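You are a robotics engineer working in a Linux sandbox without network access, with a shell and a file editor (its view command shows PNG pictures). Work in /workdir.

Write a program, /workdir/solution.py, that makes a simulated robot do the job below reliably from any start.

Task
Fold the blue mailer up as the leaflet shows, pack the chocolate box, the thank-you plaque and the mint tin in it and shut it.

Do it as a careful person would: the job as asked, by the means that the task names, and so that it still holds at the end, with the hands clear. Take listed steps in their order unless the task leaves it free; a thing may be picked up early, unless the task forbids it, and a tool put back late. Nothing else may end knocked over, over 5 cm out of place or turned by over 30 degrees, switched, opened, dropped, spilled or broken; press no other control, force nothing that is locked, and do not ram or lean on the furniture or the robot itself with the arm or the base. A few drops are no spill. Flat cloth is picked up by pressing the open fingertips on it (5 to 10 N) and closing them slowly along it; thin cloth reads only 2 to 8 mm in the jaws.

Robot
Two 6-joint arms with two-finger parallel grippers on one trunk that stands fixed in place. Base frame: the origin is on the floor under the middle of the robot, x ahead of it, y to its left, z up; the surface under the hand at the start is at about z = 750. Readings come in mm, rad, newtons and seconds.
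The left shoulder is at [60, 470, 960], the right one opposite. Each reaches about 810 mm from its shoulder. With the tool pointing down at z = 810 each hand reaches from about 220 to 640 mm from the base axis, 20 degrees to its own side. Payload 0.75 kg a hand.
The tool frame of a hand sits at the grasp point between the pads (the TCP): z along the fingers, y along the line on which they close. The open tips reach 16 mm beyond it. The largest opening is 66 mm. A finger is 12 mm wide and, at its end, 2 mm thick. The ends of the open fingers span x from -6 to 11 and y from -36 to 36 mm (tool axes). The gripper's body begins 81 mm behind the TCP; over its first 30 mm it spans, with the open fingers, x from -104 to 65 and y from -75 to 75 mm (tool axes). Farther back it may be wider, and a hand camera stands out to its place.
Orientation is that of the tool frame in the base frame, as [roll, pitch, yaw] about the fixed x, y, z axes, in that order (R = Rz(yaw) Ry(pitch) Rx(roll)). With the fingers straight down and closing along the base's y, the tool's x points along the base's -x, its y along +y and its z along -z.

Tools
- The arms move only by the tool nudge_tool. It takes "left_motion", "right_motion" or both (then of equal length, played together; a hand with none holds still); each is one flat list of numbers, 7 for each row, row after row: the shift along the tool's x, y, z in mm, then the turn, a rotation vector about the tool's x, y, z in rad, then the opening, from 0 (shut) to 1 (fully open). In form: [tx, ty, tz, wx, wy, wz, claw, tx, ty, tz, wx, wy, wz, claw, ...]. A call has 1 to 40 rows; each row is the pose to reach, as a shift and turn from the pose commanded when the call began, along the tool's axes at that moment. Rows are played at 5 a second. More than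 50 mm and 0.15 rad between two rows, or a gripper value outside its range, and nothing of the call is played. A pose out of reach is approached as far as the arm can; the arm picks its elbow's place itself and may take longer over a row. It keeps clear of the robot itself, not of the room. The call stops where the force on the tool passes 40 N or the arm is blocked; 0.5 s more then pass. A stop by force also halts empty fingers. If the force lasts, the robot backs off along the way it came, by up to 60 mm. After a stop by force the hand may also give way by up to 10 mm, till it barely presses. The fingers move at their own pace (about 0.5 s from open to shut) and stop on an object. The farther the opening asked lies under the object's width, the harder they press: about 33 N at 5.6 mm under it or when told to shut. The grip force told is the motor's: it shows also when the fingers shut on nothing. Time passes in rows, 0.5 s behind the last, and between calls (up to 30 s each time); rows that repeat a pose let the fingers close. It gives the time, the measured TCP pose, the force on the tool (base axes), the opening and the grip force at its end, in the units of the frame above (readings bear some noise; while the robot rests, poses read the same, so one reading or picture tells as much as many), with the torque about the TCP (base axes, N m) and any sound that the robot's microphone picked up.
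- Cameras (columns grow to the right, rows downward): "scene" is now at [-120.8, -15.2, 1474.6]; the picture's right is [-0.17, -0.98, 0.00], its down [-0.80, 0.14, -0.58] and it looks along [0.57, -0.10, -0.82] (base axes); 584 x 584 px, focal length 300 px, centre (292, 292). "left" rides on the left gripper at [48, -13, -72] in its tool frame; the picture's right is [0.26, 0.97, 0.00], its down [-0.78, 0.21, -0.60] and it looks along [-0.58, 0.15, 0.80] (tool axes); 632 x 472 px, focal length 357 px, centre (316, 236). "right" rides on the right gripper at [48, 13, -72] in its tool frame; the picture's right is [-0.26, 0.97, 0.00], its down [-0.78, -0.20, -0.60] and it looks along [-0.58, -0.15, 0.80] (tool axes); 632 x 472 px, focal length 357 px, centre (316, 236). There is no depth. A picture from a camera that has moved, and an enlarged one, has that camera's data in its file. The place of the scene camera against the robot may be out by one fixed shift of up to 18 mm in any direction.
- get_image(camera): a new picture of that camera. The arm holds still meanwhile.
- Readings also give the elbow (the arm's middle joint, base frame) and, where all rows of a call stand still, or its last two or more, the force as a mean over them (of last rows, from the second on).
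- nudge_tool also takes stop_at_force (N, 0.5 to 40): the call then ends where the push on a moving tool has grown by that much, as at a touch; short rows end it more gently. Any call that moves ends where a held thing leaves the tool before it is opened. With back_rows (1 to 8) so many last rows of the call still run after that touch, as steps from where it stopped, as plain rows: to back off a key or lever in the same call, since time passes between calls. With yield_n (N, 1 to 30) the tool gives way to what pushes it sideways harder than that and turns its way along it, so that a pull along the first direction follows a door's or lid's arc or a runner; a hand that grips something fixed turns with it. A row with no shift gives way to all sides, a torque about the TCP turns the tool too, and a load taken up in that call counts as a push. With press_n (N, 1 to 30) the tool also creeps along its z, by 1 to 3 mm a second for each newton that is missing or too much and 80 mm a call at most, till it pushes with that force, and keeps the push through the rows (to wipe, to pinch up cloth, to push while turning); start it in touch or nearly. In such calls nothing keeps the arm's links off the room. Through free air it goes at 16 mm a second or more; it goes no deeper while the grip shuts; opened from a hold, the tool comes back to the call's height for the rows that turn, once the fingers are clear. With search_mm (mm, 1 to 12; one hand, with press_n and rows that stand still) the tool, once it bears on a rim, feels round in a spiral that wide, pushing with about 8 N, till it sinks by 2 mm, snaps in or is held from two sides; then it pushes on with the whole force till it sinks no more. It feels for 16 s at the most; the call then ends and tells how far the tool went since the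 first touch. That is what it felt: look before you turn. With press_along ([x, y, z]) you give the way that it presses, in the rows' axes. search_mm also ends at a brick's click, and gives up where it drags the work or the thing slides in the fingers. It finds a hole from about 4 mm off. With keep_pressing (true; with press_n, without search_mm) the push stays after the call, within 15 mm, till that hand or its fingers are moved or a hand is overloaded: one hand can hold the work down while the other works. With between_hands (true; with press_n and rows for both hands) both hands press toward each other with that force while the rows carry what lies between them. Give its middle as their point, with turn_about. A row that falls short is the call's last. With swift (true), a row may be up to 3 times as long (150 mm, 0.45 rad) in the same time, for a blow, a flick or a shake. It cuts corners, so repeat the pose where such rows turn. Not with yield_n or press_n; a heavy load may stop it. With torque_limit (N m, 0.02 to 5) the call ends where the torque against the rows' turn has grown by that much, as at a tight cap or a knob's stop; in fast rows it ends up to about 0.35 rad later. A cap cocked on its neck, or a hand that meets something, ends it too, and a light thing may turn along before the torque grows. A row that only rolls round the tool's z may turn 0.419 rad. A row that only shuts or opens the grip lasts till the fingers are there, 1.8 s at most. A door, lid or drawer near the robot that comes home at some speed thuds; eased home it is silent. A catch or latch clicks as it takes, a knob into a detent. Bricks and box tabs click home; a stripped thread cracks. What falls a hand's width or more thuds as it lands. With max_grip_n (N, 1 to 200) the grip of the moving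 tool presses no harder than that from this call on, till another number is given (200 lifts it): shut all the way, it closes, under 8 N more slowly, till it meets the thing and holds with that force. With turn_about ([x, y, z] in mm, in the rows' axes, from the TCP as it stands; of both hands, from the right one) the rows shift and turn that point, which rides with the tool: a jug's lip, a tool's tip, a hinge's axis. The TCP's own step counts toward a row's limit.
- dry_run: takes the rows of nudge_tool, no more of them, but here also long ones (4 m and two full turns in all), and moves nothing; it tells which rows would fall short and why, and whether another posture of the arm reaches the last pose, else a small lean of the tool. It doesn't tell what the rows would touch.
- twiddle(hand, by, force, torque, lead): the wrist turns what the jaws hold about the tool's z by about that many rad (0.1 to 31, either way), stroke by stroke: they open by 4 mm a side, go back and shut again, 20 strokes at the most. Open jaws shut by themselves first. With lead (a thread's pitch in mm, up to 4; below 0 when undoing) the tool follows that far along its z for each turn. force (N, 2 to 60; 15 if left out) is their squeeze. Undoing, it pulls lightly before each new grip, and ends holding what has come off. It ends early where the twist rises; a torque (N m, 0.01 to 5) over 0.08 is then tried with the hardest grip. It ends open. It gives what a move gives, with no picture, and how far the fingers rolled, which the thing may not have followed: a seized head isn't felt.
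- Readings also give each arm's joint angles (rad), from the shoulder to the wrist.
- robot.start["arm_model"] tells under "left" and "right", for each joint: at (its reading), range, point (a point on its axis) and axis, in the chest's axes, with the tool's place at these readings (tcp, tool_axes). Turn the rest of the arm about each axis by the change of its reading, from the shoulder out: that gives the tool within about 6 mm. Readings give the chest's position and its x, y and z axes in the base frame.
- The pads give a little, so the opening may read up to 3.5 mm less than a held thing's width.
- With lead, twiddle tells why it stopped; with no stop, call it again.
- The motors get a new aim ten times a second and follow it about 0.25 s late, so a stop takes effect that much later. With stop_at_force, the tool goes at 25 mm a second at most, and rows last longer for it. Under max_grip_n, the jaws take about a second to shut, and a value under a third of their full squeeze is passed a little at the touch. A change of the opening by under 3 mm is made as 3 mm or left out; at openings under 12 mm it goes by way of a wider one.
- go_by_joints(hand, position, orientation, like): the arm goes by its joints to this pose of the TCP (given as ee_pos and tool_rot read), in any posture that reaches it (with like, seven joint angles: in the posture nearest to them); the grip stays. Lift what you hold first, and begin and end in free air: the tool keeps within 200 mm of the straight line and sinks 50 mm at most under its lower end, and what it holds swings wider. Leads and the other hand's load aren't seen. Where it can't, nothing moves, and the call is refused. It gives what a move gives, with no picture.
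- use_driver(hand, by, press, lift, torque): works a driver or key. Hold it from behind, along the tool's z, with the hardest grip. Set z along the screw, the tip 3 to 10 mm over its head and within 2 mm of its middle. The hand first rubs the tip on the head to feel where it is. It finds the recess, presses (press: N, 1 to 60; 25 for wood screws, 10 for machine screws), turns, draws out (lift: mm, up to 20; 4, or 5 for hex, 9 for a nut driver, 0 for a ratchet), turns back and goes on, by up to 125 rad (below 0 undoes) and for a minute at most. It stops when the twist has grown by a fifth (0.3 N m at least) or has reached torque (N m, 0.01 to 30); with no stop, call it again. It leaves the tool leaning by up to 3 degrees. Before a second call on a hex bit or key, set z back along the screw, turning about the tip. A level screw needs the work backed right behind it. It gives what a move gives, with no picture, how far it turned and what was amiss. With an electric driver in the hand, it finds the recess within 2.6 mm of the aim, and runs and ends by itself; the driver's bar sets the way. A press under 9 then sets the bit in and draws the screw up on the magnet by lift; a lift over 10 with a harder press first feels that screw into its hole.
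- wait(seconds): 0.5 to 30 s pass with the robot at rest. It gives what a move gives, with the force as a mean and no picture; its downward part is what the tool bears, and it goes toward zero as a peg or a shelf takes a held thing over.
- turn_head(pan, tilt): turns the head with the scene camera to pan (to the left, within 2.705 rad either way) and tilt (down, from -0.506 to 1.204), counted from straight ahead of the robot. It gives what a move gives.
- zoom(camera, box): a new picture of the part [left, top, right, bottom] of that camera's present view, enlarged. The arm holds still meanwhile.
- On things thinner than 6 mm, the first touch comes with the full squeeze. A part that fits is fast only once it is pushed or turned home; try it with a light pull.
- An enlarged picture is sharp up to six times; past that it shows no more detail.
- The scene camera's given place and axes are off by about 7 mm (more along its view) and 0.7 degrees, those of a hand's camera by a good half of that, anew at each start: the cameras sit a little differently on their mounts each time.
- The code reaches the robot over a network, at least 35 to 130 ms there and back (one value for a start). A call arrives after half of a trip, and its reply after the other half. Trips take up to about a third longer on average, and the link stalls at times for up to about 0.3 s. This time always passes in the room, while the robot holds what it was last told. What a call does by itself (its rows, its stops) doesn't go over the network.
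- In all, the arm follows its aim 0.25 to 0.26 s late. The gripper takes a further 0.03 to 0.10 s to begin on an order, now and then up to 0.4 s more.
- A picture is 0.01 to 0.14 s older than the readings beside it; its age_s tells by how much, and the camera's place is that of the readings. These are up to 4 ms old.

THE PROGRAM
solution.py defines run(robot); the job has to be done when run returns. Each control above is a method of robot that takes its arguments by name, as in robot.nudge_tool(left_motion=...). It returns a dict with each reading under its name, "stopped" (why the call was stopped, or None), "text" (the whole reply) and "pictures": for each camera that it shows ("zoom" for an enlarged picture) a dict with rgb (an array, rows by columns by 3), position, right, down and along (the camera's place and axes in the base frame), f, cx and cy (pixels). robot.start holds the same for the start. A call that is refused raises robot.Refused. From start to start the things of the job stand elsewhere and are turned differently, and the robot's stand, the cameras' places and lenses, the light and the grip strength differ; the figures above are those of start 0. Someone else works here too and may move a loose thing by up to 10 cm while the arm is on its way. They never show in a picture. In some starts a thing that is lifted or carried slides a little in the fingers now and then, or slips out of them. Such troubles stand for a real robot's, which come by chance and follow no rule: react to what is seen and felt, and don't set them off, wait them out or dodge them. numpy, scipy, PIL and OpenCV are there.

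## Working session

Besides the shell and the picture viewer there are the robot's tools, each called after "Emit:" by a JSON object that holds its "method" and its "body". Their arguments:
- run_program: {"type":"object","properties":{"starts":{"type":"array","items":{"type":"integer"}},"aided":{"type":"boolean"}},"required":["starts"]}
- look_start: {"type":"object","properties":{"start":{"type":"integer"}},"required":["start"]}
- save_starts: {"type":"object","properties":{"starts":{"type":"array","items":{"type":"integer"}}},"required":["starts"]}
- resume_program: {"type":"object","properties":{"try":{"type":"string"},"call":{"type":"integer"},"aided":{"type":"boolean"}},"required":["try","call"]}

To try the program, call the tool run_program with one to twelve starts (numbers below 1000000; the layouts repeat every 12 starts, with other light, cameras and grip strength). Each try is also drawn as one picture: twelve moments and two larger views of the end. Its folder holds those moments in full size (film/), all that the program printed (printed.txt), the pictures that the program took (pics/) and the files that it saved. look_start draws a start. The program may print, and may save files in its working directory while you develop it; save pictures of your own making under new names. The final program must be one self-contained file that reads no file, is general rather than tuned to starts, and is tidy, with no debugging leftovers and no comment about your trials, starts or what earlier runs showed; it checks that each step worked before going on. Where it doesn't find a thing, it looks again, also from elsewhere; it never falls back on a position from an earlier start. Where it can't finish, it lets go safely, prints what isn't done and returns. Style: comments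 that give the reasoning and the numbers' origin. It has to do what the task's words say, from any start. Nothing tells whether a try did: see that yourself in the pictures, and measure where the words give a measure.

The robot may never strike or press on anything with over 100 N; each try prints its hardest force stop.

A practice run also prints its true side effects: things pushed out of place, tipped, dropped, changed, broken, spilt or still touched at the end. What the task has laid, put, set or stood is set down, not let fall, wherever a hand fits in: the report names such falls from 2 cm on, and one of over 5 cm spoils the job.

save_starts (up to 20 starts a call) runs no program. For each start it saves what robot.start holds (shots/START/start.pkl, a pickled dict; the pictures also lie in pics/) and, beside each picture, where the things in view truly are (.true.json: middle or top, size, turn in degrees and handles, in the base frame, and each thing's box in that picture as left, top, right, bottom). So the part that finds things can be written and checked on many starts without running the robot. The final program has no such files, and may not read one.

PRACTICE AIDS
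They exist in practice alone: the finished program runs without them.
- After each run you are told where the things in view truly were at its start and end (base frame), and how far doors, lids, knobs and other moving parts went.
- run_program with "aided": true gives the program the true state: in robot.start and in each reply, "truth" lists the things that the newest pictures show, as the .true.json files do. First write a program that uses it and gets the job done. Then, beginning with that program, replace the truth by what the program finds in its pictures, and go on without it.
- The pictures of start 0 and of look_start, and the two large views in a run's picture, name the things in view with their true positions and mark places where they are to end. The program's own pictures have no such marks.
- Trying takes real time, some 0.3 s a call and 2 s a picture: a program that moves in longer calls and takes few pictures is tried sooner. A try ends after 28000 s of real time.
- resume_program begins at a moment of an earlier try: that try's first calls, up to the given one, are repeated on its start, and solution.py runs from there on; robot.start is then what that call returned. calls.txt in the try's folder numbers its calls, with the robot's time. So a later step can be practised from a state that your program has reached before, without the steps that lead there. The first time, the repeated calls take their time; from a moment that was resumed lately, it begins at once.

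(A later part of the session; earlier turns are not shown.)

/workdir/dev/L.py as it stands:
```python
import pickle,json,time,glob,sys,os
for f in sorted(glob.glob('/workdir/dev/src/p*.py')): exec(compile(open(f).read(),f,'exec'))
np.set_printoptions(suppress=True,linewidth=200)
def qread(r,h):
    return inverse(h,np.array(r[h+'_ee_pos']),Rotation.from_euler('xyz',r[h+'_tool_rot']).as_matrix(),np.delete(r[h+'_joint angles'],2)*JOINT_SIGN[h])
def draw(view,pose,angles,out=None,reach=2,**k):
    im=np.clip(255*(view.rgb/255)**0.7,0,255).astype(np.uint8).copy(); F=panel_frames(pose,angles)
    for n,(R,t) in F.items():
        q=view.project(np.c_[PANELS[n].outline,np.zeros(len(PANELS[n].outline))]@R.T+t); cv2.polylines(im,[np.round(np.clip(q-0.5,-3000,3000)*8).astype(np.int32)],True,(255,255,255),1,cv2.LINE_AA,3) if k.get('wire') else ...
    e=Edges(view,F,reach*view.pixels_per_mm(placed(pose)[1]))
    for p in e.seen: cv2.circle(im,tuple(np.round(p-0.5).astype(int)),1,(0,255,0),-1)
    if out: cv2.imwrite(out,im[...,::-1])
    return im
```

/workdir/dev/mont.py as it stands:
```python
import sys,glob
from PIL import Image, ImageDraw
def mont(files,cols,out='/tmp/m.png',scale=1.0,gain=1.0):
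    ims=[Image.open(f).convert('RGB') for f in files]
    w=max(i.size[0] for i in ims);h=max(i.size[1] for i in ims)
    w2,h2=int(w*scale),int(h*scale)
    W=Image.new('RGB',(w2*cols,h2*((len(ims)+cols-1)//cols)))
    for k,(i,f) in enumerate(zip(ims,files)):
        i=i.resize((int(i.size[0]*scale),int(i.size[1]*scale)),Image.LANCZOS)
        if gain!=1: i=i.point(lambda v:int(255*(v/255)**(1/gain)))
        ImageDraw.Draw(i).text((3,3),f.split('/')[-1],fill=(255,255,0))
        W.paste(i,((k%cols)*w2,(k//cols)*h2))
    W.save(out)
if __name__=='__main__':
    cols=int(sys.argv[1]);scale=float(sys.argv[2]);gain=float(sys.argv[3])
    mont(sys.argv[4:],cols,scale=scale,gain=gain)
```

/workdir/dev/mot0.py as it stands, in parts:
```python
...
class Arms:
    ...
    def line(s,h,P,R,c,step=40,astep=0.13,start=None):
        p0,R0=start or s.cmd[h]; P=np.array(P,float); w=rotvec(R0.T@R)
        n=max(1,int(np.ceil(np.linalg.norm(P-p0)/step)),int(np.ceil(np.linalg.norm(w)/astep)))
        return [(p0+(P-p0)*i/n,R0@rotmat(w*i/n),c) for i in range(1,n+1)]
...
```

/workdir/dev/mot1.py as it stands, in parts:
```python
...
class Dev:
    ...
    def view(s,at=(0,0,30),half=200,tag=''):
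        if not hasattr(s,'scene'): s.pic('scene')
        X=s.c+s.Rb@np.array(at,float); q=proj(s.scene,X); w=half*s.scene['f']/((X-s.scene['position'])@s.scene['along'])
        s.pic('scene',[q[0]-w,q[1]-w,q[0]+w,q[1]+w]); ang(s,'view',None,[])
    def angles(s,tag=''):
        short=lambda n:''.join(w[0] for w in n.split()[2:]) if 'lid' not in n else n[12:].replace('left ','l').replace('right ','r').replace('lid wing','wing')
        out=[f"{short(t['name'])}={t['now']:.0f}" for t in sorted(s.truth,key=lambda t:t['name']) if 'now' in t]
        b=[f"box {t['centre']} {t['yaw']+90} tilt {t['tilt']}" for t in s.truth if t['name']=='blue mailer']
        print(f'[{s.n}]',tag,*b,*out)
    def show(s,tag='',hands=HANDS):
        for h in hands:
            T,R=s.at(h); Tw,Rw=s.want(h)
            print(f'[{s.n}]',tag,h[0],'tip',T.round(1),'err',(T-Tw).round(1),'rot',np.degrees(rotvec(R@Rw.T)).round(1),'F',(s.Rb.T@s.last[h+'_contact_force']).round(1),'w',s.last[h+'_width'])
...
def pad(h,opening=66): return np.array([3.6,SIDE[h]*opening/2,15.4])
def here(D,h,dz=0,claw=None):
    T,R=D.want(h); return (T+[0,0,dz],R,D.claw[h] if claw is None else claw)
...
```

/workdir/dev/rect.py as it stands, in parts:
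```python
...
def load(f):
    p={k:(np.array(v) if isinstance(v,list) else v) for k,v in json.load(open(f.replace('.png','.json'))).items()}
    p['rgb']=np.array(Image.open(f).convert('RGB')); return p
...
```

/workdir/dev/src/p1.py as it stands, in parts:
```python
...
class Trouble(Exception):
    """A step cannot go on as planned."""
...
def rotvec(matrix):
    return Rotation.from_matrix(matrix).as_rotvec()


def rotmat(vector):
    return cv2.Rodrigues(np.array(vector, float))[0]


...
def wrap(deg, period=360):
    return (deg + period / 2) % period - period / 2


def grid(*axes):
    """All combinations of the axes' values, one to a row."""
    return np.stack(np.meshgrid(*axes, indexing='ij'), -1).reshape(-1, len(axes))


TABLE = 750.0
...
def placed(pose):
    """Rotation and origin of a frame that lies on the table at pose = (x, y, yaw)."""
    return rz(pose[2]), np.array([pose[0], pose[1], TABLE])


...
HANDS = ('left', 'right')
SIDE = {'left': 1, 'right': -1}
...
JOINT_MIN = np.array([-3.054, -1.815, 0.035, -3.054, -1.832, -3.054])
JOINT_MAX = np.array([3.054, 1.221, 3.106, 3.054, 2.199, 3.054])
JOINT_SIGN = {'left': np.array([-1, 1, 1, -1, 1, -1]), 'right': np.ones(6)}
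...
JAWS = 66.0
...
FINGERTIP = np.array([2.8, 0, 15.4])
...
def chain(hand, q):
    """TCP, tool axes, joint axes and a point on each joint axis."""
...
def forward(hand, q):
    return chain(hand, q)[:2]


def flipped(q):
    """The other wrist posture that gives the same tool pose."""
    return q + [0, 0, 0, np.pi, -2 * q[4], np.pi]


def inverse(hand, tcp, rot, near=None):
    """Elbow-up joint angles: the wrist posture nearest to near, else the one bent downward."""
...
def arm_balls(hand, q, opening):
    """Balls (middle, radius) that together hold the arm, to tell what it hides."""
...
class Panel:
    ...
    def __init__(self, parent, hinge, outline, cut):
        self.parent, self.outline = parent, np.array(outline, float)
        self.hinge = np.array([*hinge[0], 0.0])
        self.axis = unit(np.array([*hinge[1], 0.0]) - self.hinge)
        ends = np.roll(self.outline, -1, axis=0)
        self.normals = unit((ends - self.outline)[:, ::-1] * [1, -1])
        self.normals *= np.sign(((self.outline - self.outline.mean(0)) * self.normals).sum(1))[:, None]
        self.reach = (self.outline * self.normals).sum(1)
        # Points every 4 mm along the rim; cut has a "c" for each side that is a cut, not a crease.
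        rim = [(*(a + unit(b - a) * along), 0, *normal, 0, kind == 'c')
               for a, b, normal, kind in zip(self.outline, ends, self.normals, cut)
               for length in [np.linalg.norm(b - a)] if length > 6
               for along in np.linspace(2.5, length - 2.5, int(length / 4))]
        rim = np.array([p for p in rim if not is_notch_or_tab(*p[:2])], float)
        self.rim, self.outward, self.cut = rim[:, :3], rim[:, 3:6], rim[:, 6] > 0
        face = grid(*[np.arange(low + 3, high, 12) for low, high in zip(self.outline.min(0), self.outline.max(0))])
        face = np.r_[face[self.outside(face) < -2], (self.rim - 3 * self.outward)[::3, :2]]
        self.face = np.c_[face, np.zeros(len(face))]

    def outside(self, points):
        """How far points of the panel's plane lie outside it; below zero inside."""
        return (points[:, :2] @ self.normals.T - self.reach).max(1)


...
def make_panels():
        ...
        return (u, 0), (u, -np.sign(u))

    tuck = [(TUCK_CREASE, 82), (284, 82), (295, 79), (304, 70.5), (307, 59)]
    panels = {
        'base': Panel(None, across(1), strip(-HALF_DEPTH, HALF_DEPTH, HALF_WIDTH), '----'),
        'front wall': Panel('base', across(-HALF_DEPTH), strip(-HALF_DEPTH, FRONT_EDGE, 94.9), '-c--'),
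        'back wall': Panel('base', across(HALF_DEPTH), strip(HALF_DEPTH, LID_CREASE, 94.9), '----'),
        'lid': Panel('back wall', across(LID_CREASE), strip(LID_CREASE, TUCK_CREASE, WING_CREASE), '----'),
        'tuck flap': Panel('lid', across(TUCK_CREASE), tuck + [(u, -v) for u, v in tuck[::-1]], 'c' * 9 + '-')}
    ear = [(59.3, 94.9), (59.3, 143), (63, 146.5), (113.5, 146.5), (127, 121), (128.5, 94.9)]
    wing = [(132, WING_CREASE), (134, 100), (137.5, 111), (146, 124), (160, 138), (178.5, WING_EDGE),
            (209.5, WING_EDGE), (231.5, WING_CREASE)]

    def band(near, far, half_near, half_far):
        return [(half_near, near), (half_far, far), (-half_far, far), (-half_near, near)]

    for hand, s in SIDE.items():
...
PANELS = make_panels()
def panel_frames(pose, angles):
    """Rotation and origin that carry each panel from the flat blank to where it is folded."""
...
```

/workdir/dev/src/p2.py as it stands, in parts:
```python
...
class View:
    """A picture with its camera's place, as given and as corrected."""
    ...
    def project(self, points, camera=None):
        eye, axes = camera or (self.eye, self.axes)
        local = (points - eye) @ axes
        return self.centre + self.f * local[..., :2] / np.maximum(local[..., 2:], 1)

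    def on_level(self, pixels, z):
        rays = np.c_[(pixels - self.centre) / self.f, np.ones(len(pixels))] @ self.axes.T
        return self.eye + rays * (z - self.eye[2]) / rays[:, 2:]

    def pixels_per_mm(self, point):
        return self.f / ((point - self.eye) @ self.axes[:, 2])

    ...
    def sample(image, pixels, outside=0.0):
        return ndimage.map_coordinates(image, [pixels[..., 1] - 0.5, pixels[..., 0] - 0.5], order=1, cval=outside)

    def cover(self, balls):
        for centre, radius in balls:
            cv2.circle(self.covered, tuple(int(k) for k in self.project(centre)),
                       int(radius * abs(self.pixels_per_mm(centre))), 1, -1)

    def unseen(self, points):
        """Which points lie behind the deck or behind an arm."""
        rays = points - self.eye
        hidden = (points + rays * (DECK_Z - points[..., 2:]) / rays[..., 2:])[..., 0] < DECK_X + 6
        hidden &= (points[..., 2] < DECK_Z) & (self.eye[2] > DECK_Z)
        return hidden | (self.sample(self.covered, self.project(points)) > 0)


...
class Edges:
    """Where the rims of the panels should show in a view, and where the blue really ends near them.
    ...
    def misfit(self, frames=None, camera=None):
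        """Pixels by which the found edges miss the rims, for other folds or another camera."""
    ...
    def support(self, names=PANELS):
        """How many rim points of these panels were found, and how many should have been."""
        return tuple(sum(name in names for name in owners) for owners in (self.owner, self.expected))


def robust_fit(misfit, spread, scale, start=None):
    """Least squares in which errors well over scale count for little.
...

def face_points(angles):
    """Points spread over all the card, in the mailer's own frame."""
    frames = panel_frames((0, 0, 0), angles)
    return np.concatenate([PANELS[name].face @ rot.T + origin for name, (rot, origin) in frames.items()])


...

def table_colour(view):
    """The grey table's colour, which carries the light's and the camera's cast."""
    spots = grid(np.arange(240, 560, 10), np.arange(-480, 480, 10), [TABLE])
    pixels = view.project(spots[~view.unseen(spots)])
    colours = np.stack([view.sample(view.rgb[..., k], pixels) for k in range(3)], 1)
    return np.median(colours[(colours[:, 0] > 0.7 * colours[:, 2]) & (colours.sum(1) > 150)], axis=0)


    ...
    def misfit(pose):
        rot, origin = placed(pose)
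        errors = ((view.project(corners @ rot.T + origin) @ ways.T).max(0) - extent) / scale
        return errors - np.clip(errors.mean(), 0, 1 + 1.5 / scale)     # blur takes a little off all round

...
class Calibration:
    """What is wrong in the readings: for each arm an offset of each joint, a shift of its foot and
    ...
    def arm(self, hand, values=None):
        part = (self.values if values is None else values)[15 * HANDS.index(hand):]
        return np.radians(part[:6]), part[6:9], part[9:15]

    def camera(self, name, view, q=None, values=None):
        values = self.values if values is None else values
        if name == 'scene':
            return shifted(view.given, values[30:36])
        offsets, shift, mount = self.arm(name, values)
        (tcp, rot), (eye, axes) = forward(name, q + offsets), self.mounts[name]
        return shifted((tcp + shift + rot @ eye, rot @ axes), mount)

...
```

```bash
cd /workdir; python3 dev/mont.py 3 0.9 0.8 shots/0/pics/*scene.png shots/3/pics/*scene.png shots/7/pics/*scene.png; python3 - <<'E'
import json,glob
for k in range(12):
    f=glob.glob(f'/workdir/shots/{k}/pics/*scene.true.json')[0]; t=json.load(open(f)); t=t if isinstance(t,list) else t.get('things',t)
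    print(k,[(x['name'].split()[-1],[round(c) for c in x['centre'][:2]],round(x.get('yaw',0))) for x in t if 'centre' in x and 'now' not in x])
E
cat dev/col.py | head -30
```

```text
0 [('mailer', [266, -38], -91), ('box', [468, 252], -97), ('plaque', [321, -409], -100), ('tin', [508, -266], -116)]
1 [('mailer', [282, 7], -85), ('box', [434, 357], -63), ('plaque', [306, -408], -112), ('tin', [441, -239], -85)]
2 [('mailer', [346, -65], -74), ('box', [434, 375], -63), ('plaque', [287, -351], -83), ('tin', [449, -361], -79)]
3 [('mailer', [313, -18], -123), ('box', [460, 370], -89), ('plaque', [322, -264], -87), ('tin', [516, -340], -76)]
4 [('mailer', [285, -3], -96), ('box', [355, 380], -74), ('plaque', [409, -255], -53), ('tin', [530, -236], -52)]
5 [('mailer', [310, -41], -110), ('box', [347, 346], -98), ('plaque', [312, -378], -63), ('tin', [443, -311], -105)]
6 [('mailer', [312, -76], -124), ('box', [328, 365], -64), ('plaque', [291, -387], -89), ('tin', [378, -366], -100)]
7 [('mailer', [290, -39], -77), ('box', [355, 376], -55), ('plaque', [313, -401], -117), ('tin', [492, -272], -61)]
8 [('mailer', [343, -31], -57), ('box', [323, 376], -72), ('plaque', [319, -282], -71), ('tin', [459, -374], -100)]
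9 [('mailer', [285, -40], -87), ('box', [416, 382], -91), ('plaque', [298, -398], -121), ('tin', [398, -318], -96)]
10 [('mailer', [316, -68], -125), ('box', [389, 362], -84), ('plaque', [295, -390], -99), ('tin', [435, -371], -60)]
11 [('mailer', [323, 10], -72), ('box', [328, 343], -95), ('plaque', [315, -350], -72), ('tin', [415, -395], -93)]
exec(open('/workdir/dev/kin.py').read())
from scipy.spatial import ConvexHull, cKDTree
import cv2
np.set_printoptions(suppress=True,linewidth=200)
TIP=np.array([3.6,0,15.4])
def tool(h,az,tilt,roll=0): return Rz(az)@Ry(-tilt)@DOWN@Rz(roll)
def surf(V,step=4):
    V=np.array(V,float); out=[]
    for a,b,c in V[ConvexHull(V).simplices]:
        n=int(max(np.linalg.norm(a-b),np.linalg.norm(a-c),np.linalg.norm(b-c))/step)+1
        i,j=np.meshgrid(range(n+1),range(n+1)); k=i+j<=n
        out.append(a+np.outer(i[k],b-a)/n+np.outer(j[k],c-a)/n)
    P=np.concatenate(out); return P[np.unique(np.round(P/(step*0.7)),axis=0,return_index=True)[1]]
def boxv(x,y,z): return [(a,b,c) for a in x for b in y for c in z]
FING=surf(boxv((-1.4,8.6),(0,2),(15.4,))+boxv((-21,21.5),(4,23.5),(-33,))+boxv((-27,27),(5.7,25.5),(-50,))+boxv((-19,19),(5,26),(-72,)),3)
FIX={'rail':surf(boxv((-19,19),(-75,75),(-72,-97))),'body':surf(boxv((-32,32),(-36,36),(-97,-215)),6),
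 'bracket':np.r_[surf(boxv((-108,-65),(-22,22),(-135,-93))),surf(boxv((-65,-30),(-14,14),(-135,-105)))]}
CAM=surf(boxv((41,59),(-9,9),(-91,-73)))
def gripper(h,T,R,claw,fing=0):
    P=np.array(T,float)-R@(TIP+[0,fing*33*claw,0]); parts=dict(FIX,cam=CAM+[0,-13*SIDE[h],0])
    parts['f+']=FING+[0,33*claw,0]; parts['f-']=(FING+[0,33*claw,0])*[1,-1,1]
    return {k:v@R.T+P for k,v in parts.items()},P
def qof(h,T,R,claw,fing=0,c=(385,-20),flip=False):
    P=np.array(T,float)-R@(TIP+[0,fing*33*claw,0])+[c[0],c[1],750]; q=ik(h,P,R)
    if q is not None and flip: q=q+[0,0,0,np.pi,-2*q[4],np.pi]; q[[3,5]]=(q[[3,5]]+np.pi)%(2*np.pi)-np.pi
    return q
def fill(poly,step=3):
    poly=np.array(poly,float); lo,hi=poly.min(0),poly.max(0)
    g=np.stack(np.meshgrid(np.arange(lo[0],hi[0],step),np.arange(lo[1],hi[1],step)),-1).reshape(-1,2); g=g[[cv2.pointPolygonTest(poly.astype(np.float32),(float(a),float(b)),False)>=0 for a,b in g]]
    e=np.concatenate([np.linspace(a,b,int(np.linalg.norm(a-b)/step)+2) for a,b in zip(poly,np.roll(poly,-1,0))])
```

View /tmp/m.png

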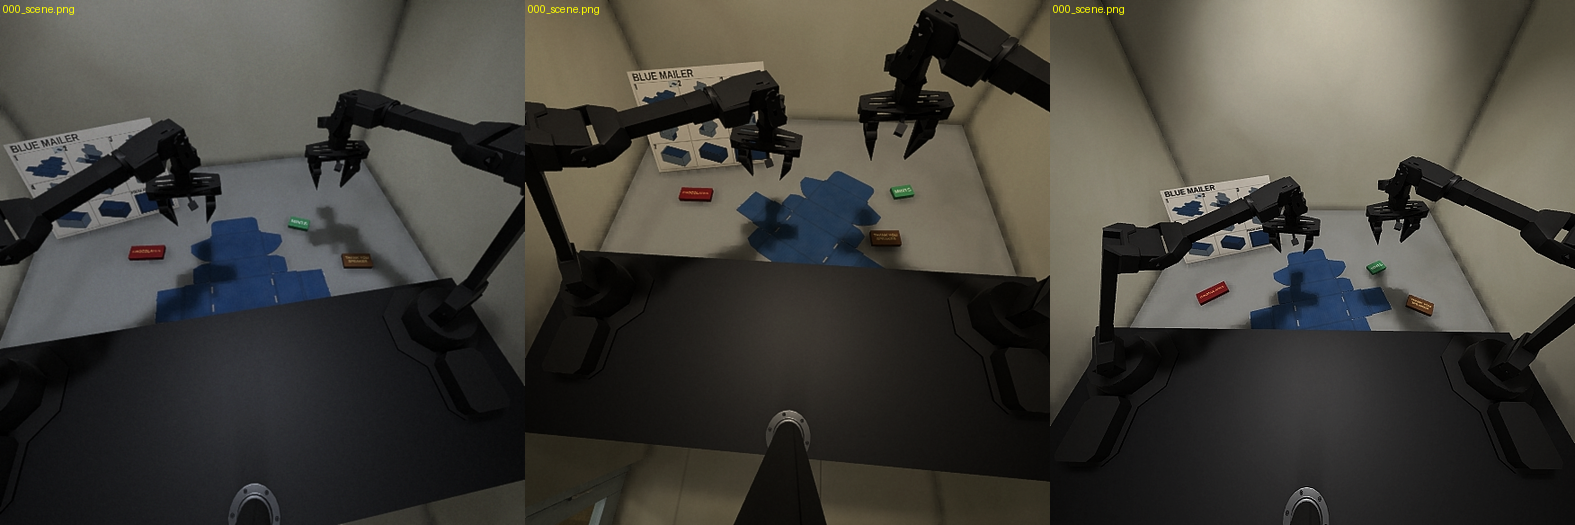

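```bash
cd /workdir; python3 - <<'E'
s=open('dev/src/p2.py').read()
a=s.index('def face_points(angles):'); b=s.index('def table_colour(view):')
new='''class Sighting:
    """Finds the mailer's pose and fold angles in a view from the scene camera."""

    def __init__(self, view, near):
        self.view, self.scale = view, view.pixels_per_mm(placed(near)[1])
        # Each cell of about 1.5 mm votes for card or against it; what is hidden abstains.
        self.cell = max(1, round(1.5 * self.scale))
        rows, columns = (np.arange(n // self.cell) for n in view.blue.shape)
        pixels = (grid(rows, columns)[:, ::-1] + 0.5) * self.cell
        vote = np.where(view.unseen(view.on_level(pixels, TABLE)), 0, view.sample(view.blue, pixels) - 0.5)
        self.vote = vote.reshape(len(rows), -1).astype(np.float32) * (self.cell / self.scale)**2

    def silhouette(self, frames):
        mask = np.zeros(self.vote.shape, np.uint8)
        for name, (rot, origin) in frames.items():
            corners = self.view.project(PANELS[name].outline @ rot.T[:2] + origin) / self.cell - 0.5
            cv2.fillConvexPoly(mask, np.round(16 * corners).astype(np.int32), 1, shift=4)
        return mask

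    def score(self, pose, angles, names=PANELS):
        """High where the silhouette covers the blue and no more, and the named panels' rims lie on edges."""
        frames, reach = panel_frames(pose, angles), 2.5 * self.scale
        edges = Edges(self.view, frames, reach, names)
        return ((self.vote * self.silhouette(frames)).sum() / 15
                + (1.5 - 0.5 * np.abs(edges.offset) / reach).sum() - 0.5 * len(edges.expected))

    def search(self, pose, angles, span, turn):
        """The pose within span mm and turn degrees at which the silhouette fits best."""
        for span, turn in ((span, turn), (span / 4, turn / 4)):
            margin = int(span * self.scale / self.cell) + 1
            vote, best = np.pad(self.vote, margin), []
            for yaw in pose[2] + np.linspace(-turn, turn, 13):
                mask = self.silhouette(panel_frames((*pose[:2], yaw), angles)).astype(np.float32)
                _, score, _, corner = cv2.minMaxLoc(cv2.matchTemplate(vote, mask, cv2.TM_CCORR))
                best.append((score, corner, yaw))
            _, corner, yaw = max(best)
            pixel = self.view.project(placed(pose)[1]) + (np.array(corner) - margin) * self.cell
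            pose = np.r_[self.view.on_level(pixel[None], TABLE)[0, :2], yaw]
        return pose

    def scan(self, pose, angles, name, low, high):
        """The best angle for one fold."""
        def best(candidates):
            return max(candidates, key=lambda angle: self.score(pose, {**angles, name: angle}, carried(name)))

        return best(best(np.arange(low, high + 0.1, 3)) + np.array([0, -1, 1, -2, 2]))

    def fit(self, pose, angles, free, reaches=(8, 4, 2.5)):
        """Refines the pose and the free fold angles on the edges within reaches (mm) of the rims."""
        def changed(x):
            return pose + x[:3], {**angles, **{name: angles[name] + d for name, d in zip(free, x[3:])}}

        for reach in reaches:
            edges = Edges(self.view, panel_frames(pose, angles), reach * self.scale)
            pose, angles = changed(robust_fit(lambda x: edges.misfit(panel_frames(*changed(x))),
                                              [20, 20, 10] + [2] * len(free), reach * self.scale / 3))
        return pose, angles

    def measure(self, pose, angles, doubts):
        """Score, pose and angles, from a guess and the range of each fold that is in doubt."""
        angles = dict(angles)
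        for span, turn in ((160, 48), (12, 4)):
            pose = self.search(pose, angles, span, turn)
            pose, _ = self.fit(pose, angles, [], (8, 4))
            for name, (low, high) in doubts.items():
                angles[name] = self.scan(pose, angles, name, low, high)
        pose, angles = self.fit(pose, angles, [name for name in angles if abs(angles[name]) > 5 or name in doubts])
        return self.score(pose, angles), pose, angles

    def agreement(self, pose, angles):
        """The share of the silhouette in view that is blue, and the share of its rims that show."""
        frames = panel_frames(pose, angles)
        vote = self.vote[(self.silhouette(frames) > 0) & (self.vote != 0)]
        found, expected = Edges(self.view, frames, 2 * self.scale).support()
        return (vote > 0).sum() / max(len(vote), 1), found / max(expected, 40)


def carried(name):
    """A panel and those that hang on it."""
    return [name] + [below for child, panel in PANELS.items() if panel.parent == name for below in carried(child)]


'''
open('dev/src/p2.py','w').write(s[:a]+new+s[b:])
s=open('dev/src/p1.py').read()
a=s.index('        face = grid(*[np.arange(low + 3'); b=s.index('\n    def outside(self')
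open('dev/src/p1.py','w').write(s[:a]+s[b:])
E
cat > /tmp/t6.py <<'E'
exec(open('/workdir/dev/L.py').read())
C=Calibration(); C.values=pickle.load(open('/workdir/dev/cal2.pkl','rb'))[0]
NM=lambda n:n[12:].replace('lid wing','wing')
A={n:0. for n in PANELS}; ims=[]; rng=np.random.default_rng(0)
for r in (17,41,42,43,48,49,50,51,52,55,58):
    for e in pickle.load(open(f'/workdir/runs/{r:03d}_start2/log.pkl','rb')):
        if e['kind']!='pic': continue
        now={NM(t['name']):t['now'] for t in e['truth'] or [] if 'now' in t}; A.update(now)
        for t in e['truth'] or []:
            if t['name']=='blue mailer': tp=np.array([*t['centre'][:2],t['yaw']+90.])
        if e['cam']!='scene' or e['pic']['f']<400: continue
        v=View(e['pic']); v.eye,v.axes=C.camera('scene',v)
        for h in HANDS: off,sh,_=C.arm(h); v.cover([(c+sh,k) for c,k in arm_balls(h,qread(e['r'],h)+off,e['r'][h+'_width'])])
        free=[n for n in A if abs(A[n])>5 and 'top' not in n and 'inner' not in n]; t0=time.time()
        g={n:a+(rng.uniform(-4,4) if n in free else 0) for n,a in A.items()}
        S=Sighting(v,tp); sc,p,g=S.measure(tp+[30,-30,15],g,{n:(g[n]-20,g[n]+20) for n in free if n in('lid','tuck flap') or 'wing' in n or 'ear' in n}); sh=lambda n:''.join(w[0] for w in n.split())
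        print(r,e['n'],(p-tp).round(1),np.round(S.agreement(p,g),2),round(time.time()-t0,1),' '.join(f"{sh(n)}{g[n]-A[n]:+.0f}" for n in free))
        ims.append(draw(v,p,g))
ims=ims[:8]+[ims[0]*0]*(8-len(ims)); cv2.imwrite('/tmp/m.png',cv2.resize(np.vstack([np.hstack(ims[:4]),np.hstack(ims[4:])])[...,::-1],None,fx=.65,fy=.65,interpolation=cv2.INTER_AREA))
E
python3 /tmp/t6.py
```

```text
Traceback (most recent call last):
  File "/tmp/t6.py", line 16, in <module>
    S=Sighting(v,tp); sc,p,g=S.measure(tp+[30,-30,15],g,{n:(g[n]-20,g[n]+20) for n in free if n in('lid','tuck flap') or 'wing' in n or 'ear' in n}); sh=lambda n:''.join(w[0] for w in n.split())
                             ~~~~~~~~~^^^^^^^^^^^^^^^^^^^^^^^^^^^^^^^^^^^^^^^^^^^^^^^^^^^^^^^^^^^^^^^^^^^^^^^^^^^^^^^^^^^^^^^^^^^^^^^^^^^^^^^^^^^^^^
  File "/workdir/dev/src/p2.py", line 217, in measure
    pose = self.search(pose, angles, span, turn)
  File "/workdir/dev/src/p2.py", line 188, in search
    _, score, _, corner = cv2.minMaxLoc(cv2.matchTemplate(vote, mask, cv2.TM_CCORR))
                                        ~~~~~~~~~~~~~~~~~^^^^^^^^^^^^^^^^^^^^^^^^^^
cv2.error: OpenCV(4.12.0) /io/opencv/modules/imgproc/src/templmatch.cpp:1168: error: (-215:Assertion failed) (depth == CV_8U || depth == CV_32F) && type == _templ.type() && _img.dims() <= 2 in function 'matchTemplate'
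```

```bash
cd /workdir; sed -i 's|self.vote = vote.reshape(len(rows), -1).astype(np.float32) \* (self.cell / self.scale)\*\*2|self.vote = (vote.reshape(len(rows), -1) * (self.cell / self.scale)**2).astype(np.float32)|' dev/src/p2.py; python3 /tmp/t6.py
```

```text
17 30 [ 0.8  0.7 -0.4] [0.98 0.85] 0.4 rw+2
41 44 [-0.4  0.2  0.7] [0.93 0.93] 0.6 bw-2 l+2 lbe-0 rbe-4
43 144 [-1.4  2.7 -0. ] [0.95 1.  ] 0.6 fw+1 bw+1 l-18 lbe-20 lfe-17 rbe-17 rfe-18 rw-17 row-3
43 146 [-0.   0.6  0.7] [0.94 1.  ] 0.7 fw+1 bw-3 l-17 lbe-20 lfe-23 rbe-21 rfe+5 rw-23 row-0
48 215 [-0.4  0.9  0.3] [0.97 1.  ] 0.9 fw+1 bw-2 l+6 lbe+2 lfe+13 rbe-4 rfe-10 rw+3 row-0
49 216 [-0.5  0.5  0.5] [0.96 0.96] 0.9 fw+1 bw-3 l+9 lbe-1 lfe+3 low+1 rbe-11 rfe-9 rw+3 row-0
51 273 [-0.   0.2  0.2] [0.95 0.99] 1.0 fw+1 bw-1 l+2 tf-0 lbe-1 lfe-2 lw+4 low-1 rbe-12 rfe-13 rw+1 row-0
52 301 [-0.5 -0.   0. ] [0.86 0.92] 0.8 fw+1 bw-2 l-15 tf-18 lbe-7 lfe-6 lw+20 low-1 rbe-4 rfe-4 rw-3 row+0
52 316 [ 0.4 -1.4  0.1] [0.98 0.92] 0.9 fw+1 bw+1 l+0 tf-1 lbe-5 lfe+21 lw-11 low+4 rbe-20 rfe-21 rw-19 row+4
52 326 [28.5 -9.8 -5.3] [0.85 0.82] 0.9 fw+7 bw+0 l-2 tf-5 lbe-20 lfe-18 lw-21 low+2 rbe-18 rfe-17 rw-8 row+3
55 320 [-1.   3.1  0.7] [0.88 0.96] 0.8 fw+2 bw+4 l-24 tf-16 lbe+22 lfe-4 lw-8 low+4 rbe-17 rfe-17 rw-20 row-2
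58 336 [-0.4  2.1  0.1] [0.95 0.97] 0.8 fw+1 bw+0 l-17 tf-11 lbe-20 lfe-2 lw-3 low+2 rbe+17 rfe-18 rw-18 row-1
```

```bash
cd /workdir; cat > dev/src/p3.py <<'E'


# ---------------------------------------------------------------------------------- moving

# The joints are soft and have friction. Measured in free air and against the table, a joint rests
# lower than told by SAG, trails by LAG the way it last turned, and gives way by STIFFNESS (N m / rad).
SAG = np.radians([0, 0.7, 0.25, 0, 0.15, 0])
LAG = np.radians([0.1, 0.85, 0.47, 0.25, 0.2, 0.15])
STIFFNESS = np.array([50, 265, 227, 14, 45, 10.4])
UP = np.array([0, 0, 1.0])

# Where the working fingertip is to go, in the rig's frame, and the force it is to exert there.
# rot and opening stay as they are if left out; rows sets the pace, a fifth of a second each.
Goal = namedtuple('Goal', 'tip rot opening rows force', defaults=(None, None, None, (0, 0, 0)))


def between(first, last, share):
    return first @ rotmat(share * rotvec(first.T @ last))


def turn_between(first, last):
    return np.linalg.norm(rotvec(first.T @ last))


class Arm:
    """Moves one fingertip to true places, by commanding what the soft, miscalibrated arm needs."""

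    def __init__(self, rig, hand):
        self.rig, self.hand, self.side = rig, hand, SIDE[hand]
        self.opening = self.width()
        self.finger = 0         # the one that works: 1 or -1 along the tool's y, or 0 for their middle
        self.way_back = []      # joint angles and openings since the hand last stood free
        self.restart()

    def restart(self):
        """Goes on from where the arm really is."""
        self.q, self.sent = self.joints(), self.reading()
        self.trail, self.bias, self.force = np.zeros(6), np.zeros(6), np.zeros(3)

    def width(self):
        return self.rig.reply[f'{self.hand}_width']

    def reading(self):
        reply = self.rig.reply
        return (np.array(reply[f'{self.hand}_ee_pos']),
                Rotation.from_euler('xyz', reply[f'{self.hand}_tool_rot']).as_matrix())

    def joints(self):
        """The joint angles as read; the tool's pose gives them more finely than their own readings."""
        coarse = np.delete(self.rig.reply[f'{self.hand}_joint angles'], 2) * JOINT_SIGN[self.hand]
        return inverse(self.hand, *self.reading(), coarse)

    def tip_in_tool(self, opening):
        return FINGERTIP + [0, self.finger * opening / 2, 0]

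    def tip_at(self, q):
        offsets, shift, _ = self.rig.calibration.arm(self.hand)
        (tcp, rot), (axes, origin) = forward(self.hand, q + offsets), self.rig.frame
        return (tcp + shift + rot @ self.tip_in_tool(self.opening) - origin) @ axes, axes.T @ rot

    def aim(self):
        """Where the fingertip is meant to be, and the tool's axes."""
        return self.tip_at(self.q)

    def miss(self):
        """How far the fingertip is from there."""
        return self.tip_at(self.joints())[0] - self.aim()[0]

    def balls(self):
        offsets, shift, _ = self.rig.calibration.arm(self.hand)
        return [(middle + shift, radius) for middle, radius in arm_balls(self.hand, self.joints() + offsets, self.width())]

    def joints_for(self, tip, rot, opening, near=None, flip=False):
        offsets, shift, _ = self.rig.calibration.arm(self.hand)
        axes, origin = self.rig.frame
        tcp = origin + axes @ (tip - rot @ self.tip_in_tool(opening)) - shift
        q = inverse(self.hand, tcp, axes @ rot, None if near is None else near + offsets)
        q = (wrap(flipped(q), 2 * np.pi) if flip else q) - offsets
        if np.any(q < JOINT_MIN + 0.02) or np.any(q > JOINT_MAX - 0.02):
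            raise Trouble(f'the {self.hand} arm would pass a joint limit')
        return q

    def plan(self, goals):
        """Joint angles, opening and force for each row of a way along straight lines."""
        (tip, rot), opening, force, q, steps = self.aim(), self.opening, self.force, self.q, []
        for goal in goals:
            to_tip, to_force = np.array(goal.tip, float), np.array(goal.force, float)
            to_rot = rot if goal.rot is None else goal.rot
            to_opening = opening if goal.opening is None else goal.opening
            rows = goal.rows or int(max(np.linalg.norm(to_tip - tip) / 30, turn_between(rot, to_rot) / 0.11)) + 1
            for share in np.arange(1, rows + 1) / rows:
                width = opening + share * (to_opening - opening)
                q = self.joints_for(tip + share * (to_tip - tip), between(rot, to_rot, share), width, q)
                steps.append((q, width, force + share * (to_force - force)))
            tip, rot, opening, force = to_tip, to_rot, to_opening, to_force
        return steps

    def command(self, q, opening, force):
        """The pose to send so that the joints come to q and the fingertip exerts the force."""
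        self.trail = np.clip(self.trail + (q - self.q) / np.radians(0.15), -1, 1)
        self.q, self.opening, self.force = q, opening, force
        tcp, rot, axes, points = chain(self.hand, q)
        torque = np.cross(axes, tcp + rot @ self.tip_in_tool(opening) - points) @ (self.rig.frame[0] @ force) / 1000
        return (*forward(self.hand, q - SAG + LAG * self.trail + self.bias + torque / STIFFNESS), opening)

    def go(self, *goals, **options):
        self.rig.move({self: goals}, **options)

    def learn(self, gain=0.8):
        """Makes up for the error that is left in free air. The first joint's is half friction."""
        self.bias = self.bias + gain * np.array([0.5, 1, 1, 1, 1, 1]) * (self.q - self.joints())

    def swing(self, tip, rot, opening, flip=False):
        """Goes to a new posture through free air, turning all joints evenly; flip bends the wrist upward."""
        goal = self.joints_for(np.array(tip, float), rot, opening, flip=flip)
        self.bias = np.zeros(6)
        if self.q[4] * goal[4] < 0:     # rows cannot lead the wrist through its straight posture
            straight = self.q + (goal - self.q) * self.q[4] / (self.q[4] - goal[4])
            bend = np.array([0, 0, 0, 0, 0.2 * np.sign(self.q[4]), 0])
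            self._turn_joints(straight + bend, opening)
            self.hop(straight - bend)
        self._turn_joints(goal, opening)
        self.free()

    def _turn_joints(self, goal, opening):
        # A joint moves the fingers by up to 700 mm a radian; this keeps a row under about 40 mm.
        rows = int(np.linalg.norm((goal - self.q) * [17, 17, 14, 8, 8, 8])) + 1
        self.rig.play({self: [(q, opening, np.zeros(3)) for q in np.linspace(self.q, goal, rows + 1)[1:]]})

    def hop(self, q):
        """A short move by joints, after which the commanded pose is known exactly."""
        tcp, rot = forward(self.hand, q)
        self.rig.call('go_by_joints', hand=self.hand, position=tcp.tolist(),
                      orientation=Rotation.from_matrix(rot).as_euler('xyz').tolist(),
                      like=np.insert(q * JOINT_SIGN[self.hand], 2, 0).tolist())
        self.trail = np.clip(self.trail + (q - self.q) / np.radians(0.15), -1, 1)
        self.q, self.sent = q, (tcp, rot)

    def free(self):
        """Notes that the hand stands free here."""
        self.way_back = [(self.q, self.opening)]

    def back_off(self):
        """Returns along the way it came to where it last stood free."""
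        steps = [(q, opening, np.zeros(3)) for q, opening in self.way_back[::-1]]
        if len(steps) > 1:
            self.rig.play({self: steps}, max_grip_n=200)
        self.free()


class Rig:
    """The robot, with its newest readings and the frame in which goals are given."""

    def __init__(self, robot):
        self.robot, self.reply, self.heard = robot, robot.start, ''
        self.calibration, self.frame = Calibration(), placed((0, 0, 0))
        self.arms = [Arm(self, hand) for hand in HANDS]

    def call(self, control, **arguments):
        try:
            reply = getattr(self.robot, control)(**arguments)
        except self.robot.Refused as refusal:
            raise Trouble(f'{control} was refused: {refusal}') from None
        if 'left_ee_pos' in reply:
            self.reply = reply
        self.heard += ''.join(line for line in reply['text'].splitlines() if line.startswith('heard'))
        return reply

    def wait(self, seconds):
        self.call('wait', seconds=seconds)

    def move(self, ways, **options):
        """Plays a list of goals for each arm in ways, together."""
        self.play({arm: arm.plan(goals) for arm, goals in ways.items()}, **options)

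    def play(self, plans, **options):
        count = max(map(len, plans.values()))
        plans = {arm: plan + plan[-1:] * (count - len(plan)) for arm, plan in plans.items()}
        held = {arm: (*arm.sent, arm.opening) for arm in self.arms}
        poses = {arm: [held[arm]] + [arm.command(*step) for step in plans[arm]] for arm in plans}
        # A row may be 50 mm and 0.15 rad long at most; longer ones are split for both hands alike.
        rows = []
        for k in range(count):
            pairs = {arm: poses[arm][k:k + 2] for arm in plans}
            parts = 1 + int(max(max(np.linalg.norm(b[0] - a[0]) / 48, turn_between(a[1], b[1]) / 0.145)
                                for a, b in pairs.values()))
            rows += [(k, {arm: (a[0] + share * (b[0] - a[0]), between(a[1], b[1], share), a[2] + share * (b[2] - a[2]))
                          for arm, (a, b) in pairs.items()}) for share in np.arange(1, parts + 1) / parts]
        while rows:
            stop = self._send([row for _, row in rows[:40]], options)
            reached = re.search(r'row (\d+)', stop or '')
            played = min(int(reached[1]) - 1 if reached else 40, len(rows))
            if stop:     # every stop makes the present pose the commanded one, for both hands
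                for arm in self.arms:
                    arm.sent = arm.reading()
            if stop and 'held thing left' not in stop:
                for arm, plan in plans.items():
                    arm.way_back += [step[:2] for step in plan[:max(0, rows[min(played, len(rows) - 1)][0] - 2)]]
                for arm in self.arms:
                    arm.restart()
                raise Trouble(stop)
            # Card that slides out between the fingers is reported as lost, but that is meant to happen.
            rows = [(k, {**held, **row} if stop else row) for k, row in rows[played:]]
        for arm, plan in plans.items():
            arm.way_back += [step[:2] for step in plan]

    def _send(self, rows, options):
        motions = {f'{arm.hand}_motion': [float(number) for tcp, rot, opening in (row[arm] for row in rows)
                                          for number in (*(tcp - arm.sent[0]) @ arm.sent[1], *rotvec(arm.sent[1].T @ rot),
                                                         np.clip(opening / JAWS, 0, 1))] for arm in rows[0]}
        stop = self.call('nudge_tool', **motions, **options)['stopped']
        for arm, (tcp, rot, _) in rows[-1].items():
            arm.sent = tcp, rot
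        return stop
E
sed -i 's/^import cv2$/import re\nfrom collections import namedtuple\n\nimport cv2/' dev/src/p1.py; head -16 dev/src/p1.py; grep -h "out of reach" runs/*/printed.txt | head -3 | cut -c1-300; python3 - <<'E'
import pickle
L=pickle.load(open('/workdir/runs/052_start2/log.pkl','rb'))
print(L[-1]['r'].keys())
for e in L:
    if e['kind']=='pic' and e['pic']['f']>400: print({k:(v.shape if k=='rgb' else v) for k,v in e['pic'].items()}); break
E
grep -h "turn_head\|zoom" runs/*/calls.txt | head -4 | cut -c1-250
```

```text
"""Folds a roll-end mailer from its flat blank, packs three things in it and shuts it.

The arms' readings are degrees off and the folds need millimetres, so the program first calibrates
both arms and all cameras on the blank's known outline. After that the scene camera measures the
mailer's place and fold angles before and after every step, and a step that has not taken is redone.

Lengths are in mm, forces in N; angles are in degrees, except joint angles (rad).
"""
import re
from collections import namedtuple

import cv2
import numpy as np
from scipy import ndimage
from scipy.spatial.transform import Rotation

dict_keys(['stopped', 'time_s', 'left_ee_pos', 'left_tool_rot', 'left_contact_force', 'left_mean force', 'left_torque', 'left_width', 'left_finger_force', 'left_joint angles', 'left_elbow', 'right_ee_pos', 'right_tool_rot', 'right_contact_force', 'right_mean force', 'right_torque', 'right_width', 'right_finger_force', 'right_joint angles', 'right_elbow', 'chest position', 'chest axes', 'head pan, tilt', 'truth'])
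{'position': array([-119. ,    0. , 1475.2]), 'right': array([ 3.e-04, -1.e+00,  0.e+00]), 'down': array([-8.124e-01, -2.000e-04, -5.831e-01]), 'along': array([ 5.831e-01,  2.000e-04, -8.124e-01]), 'f': 1651.1, 'cx': 259.9, 'cy': 338.5, 'age_s': 0.031, 'rgb': (584, 584, 3)}
2 4.3 s turn_head
4 4.4 s zoom
2 4.3 s turn_head
3 4.4 s zoom
```

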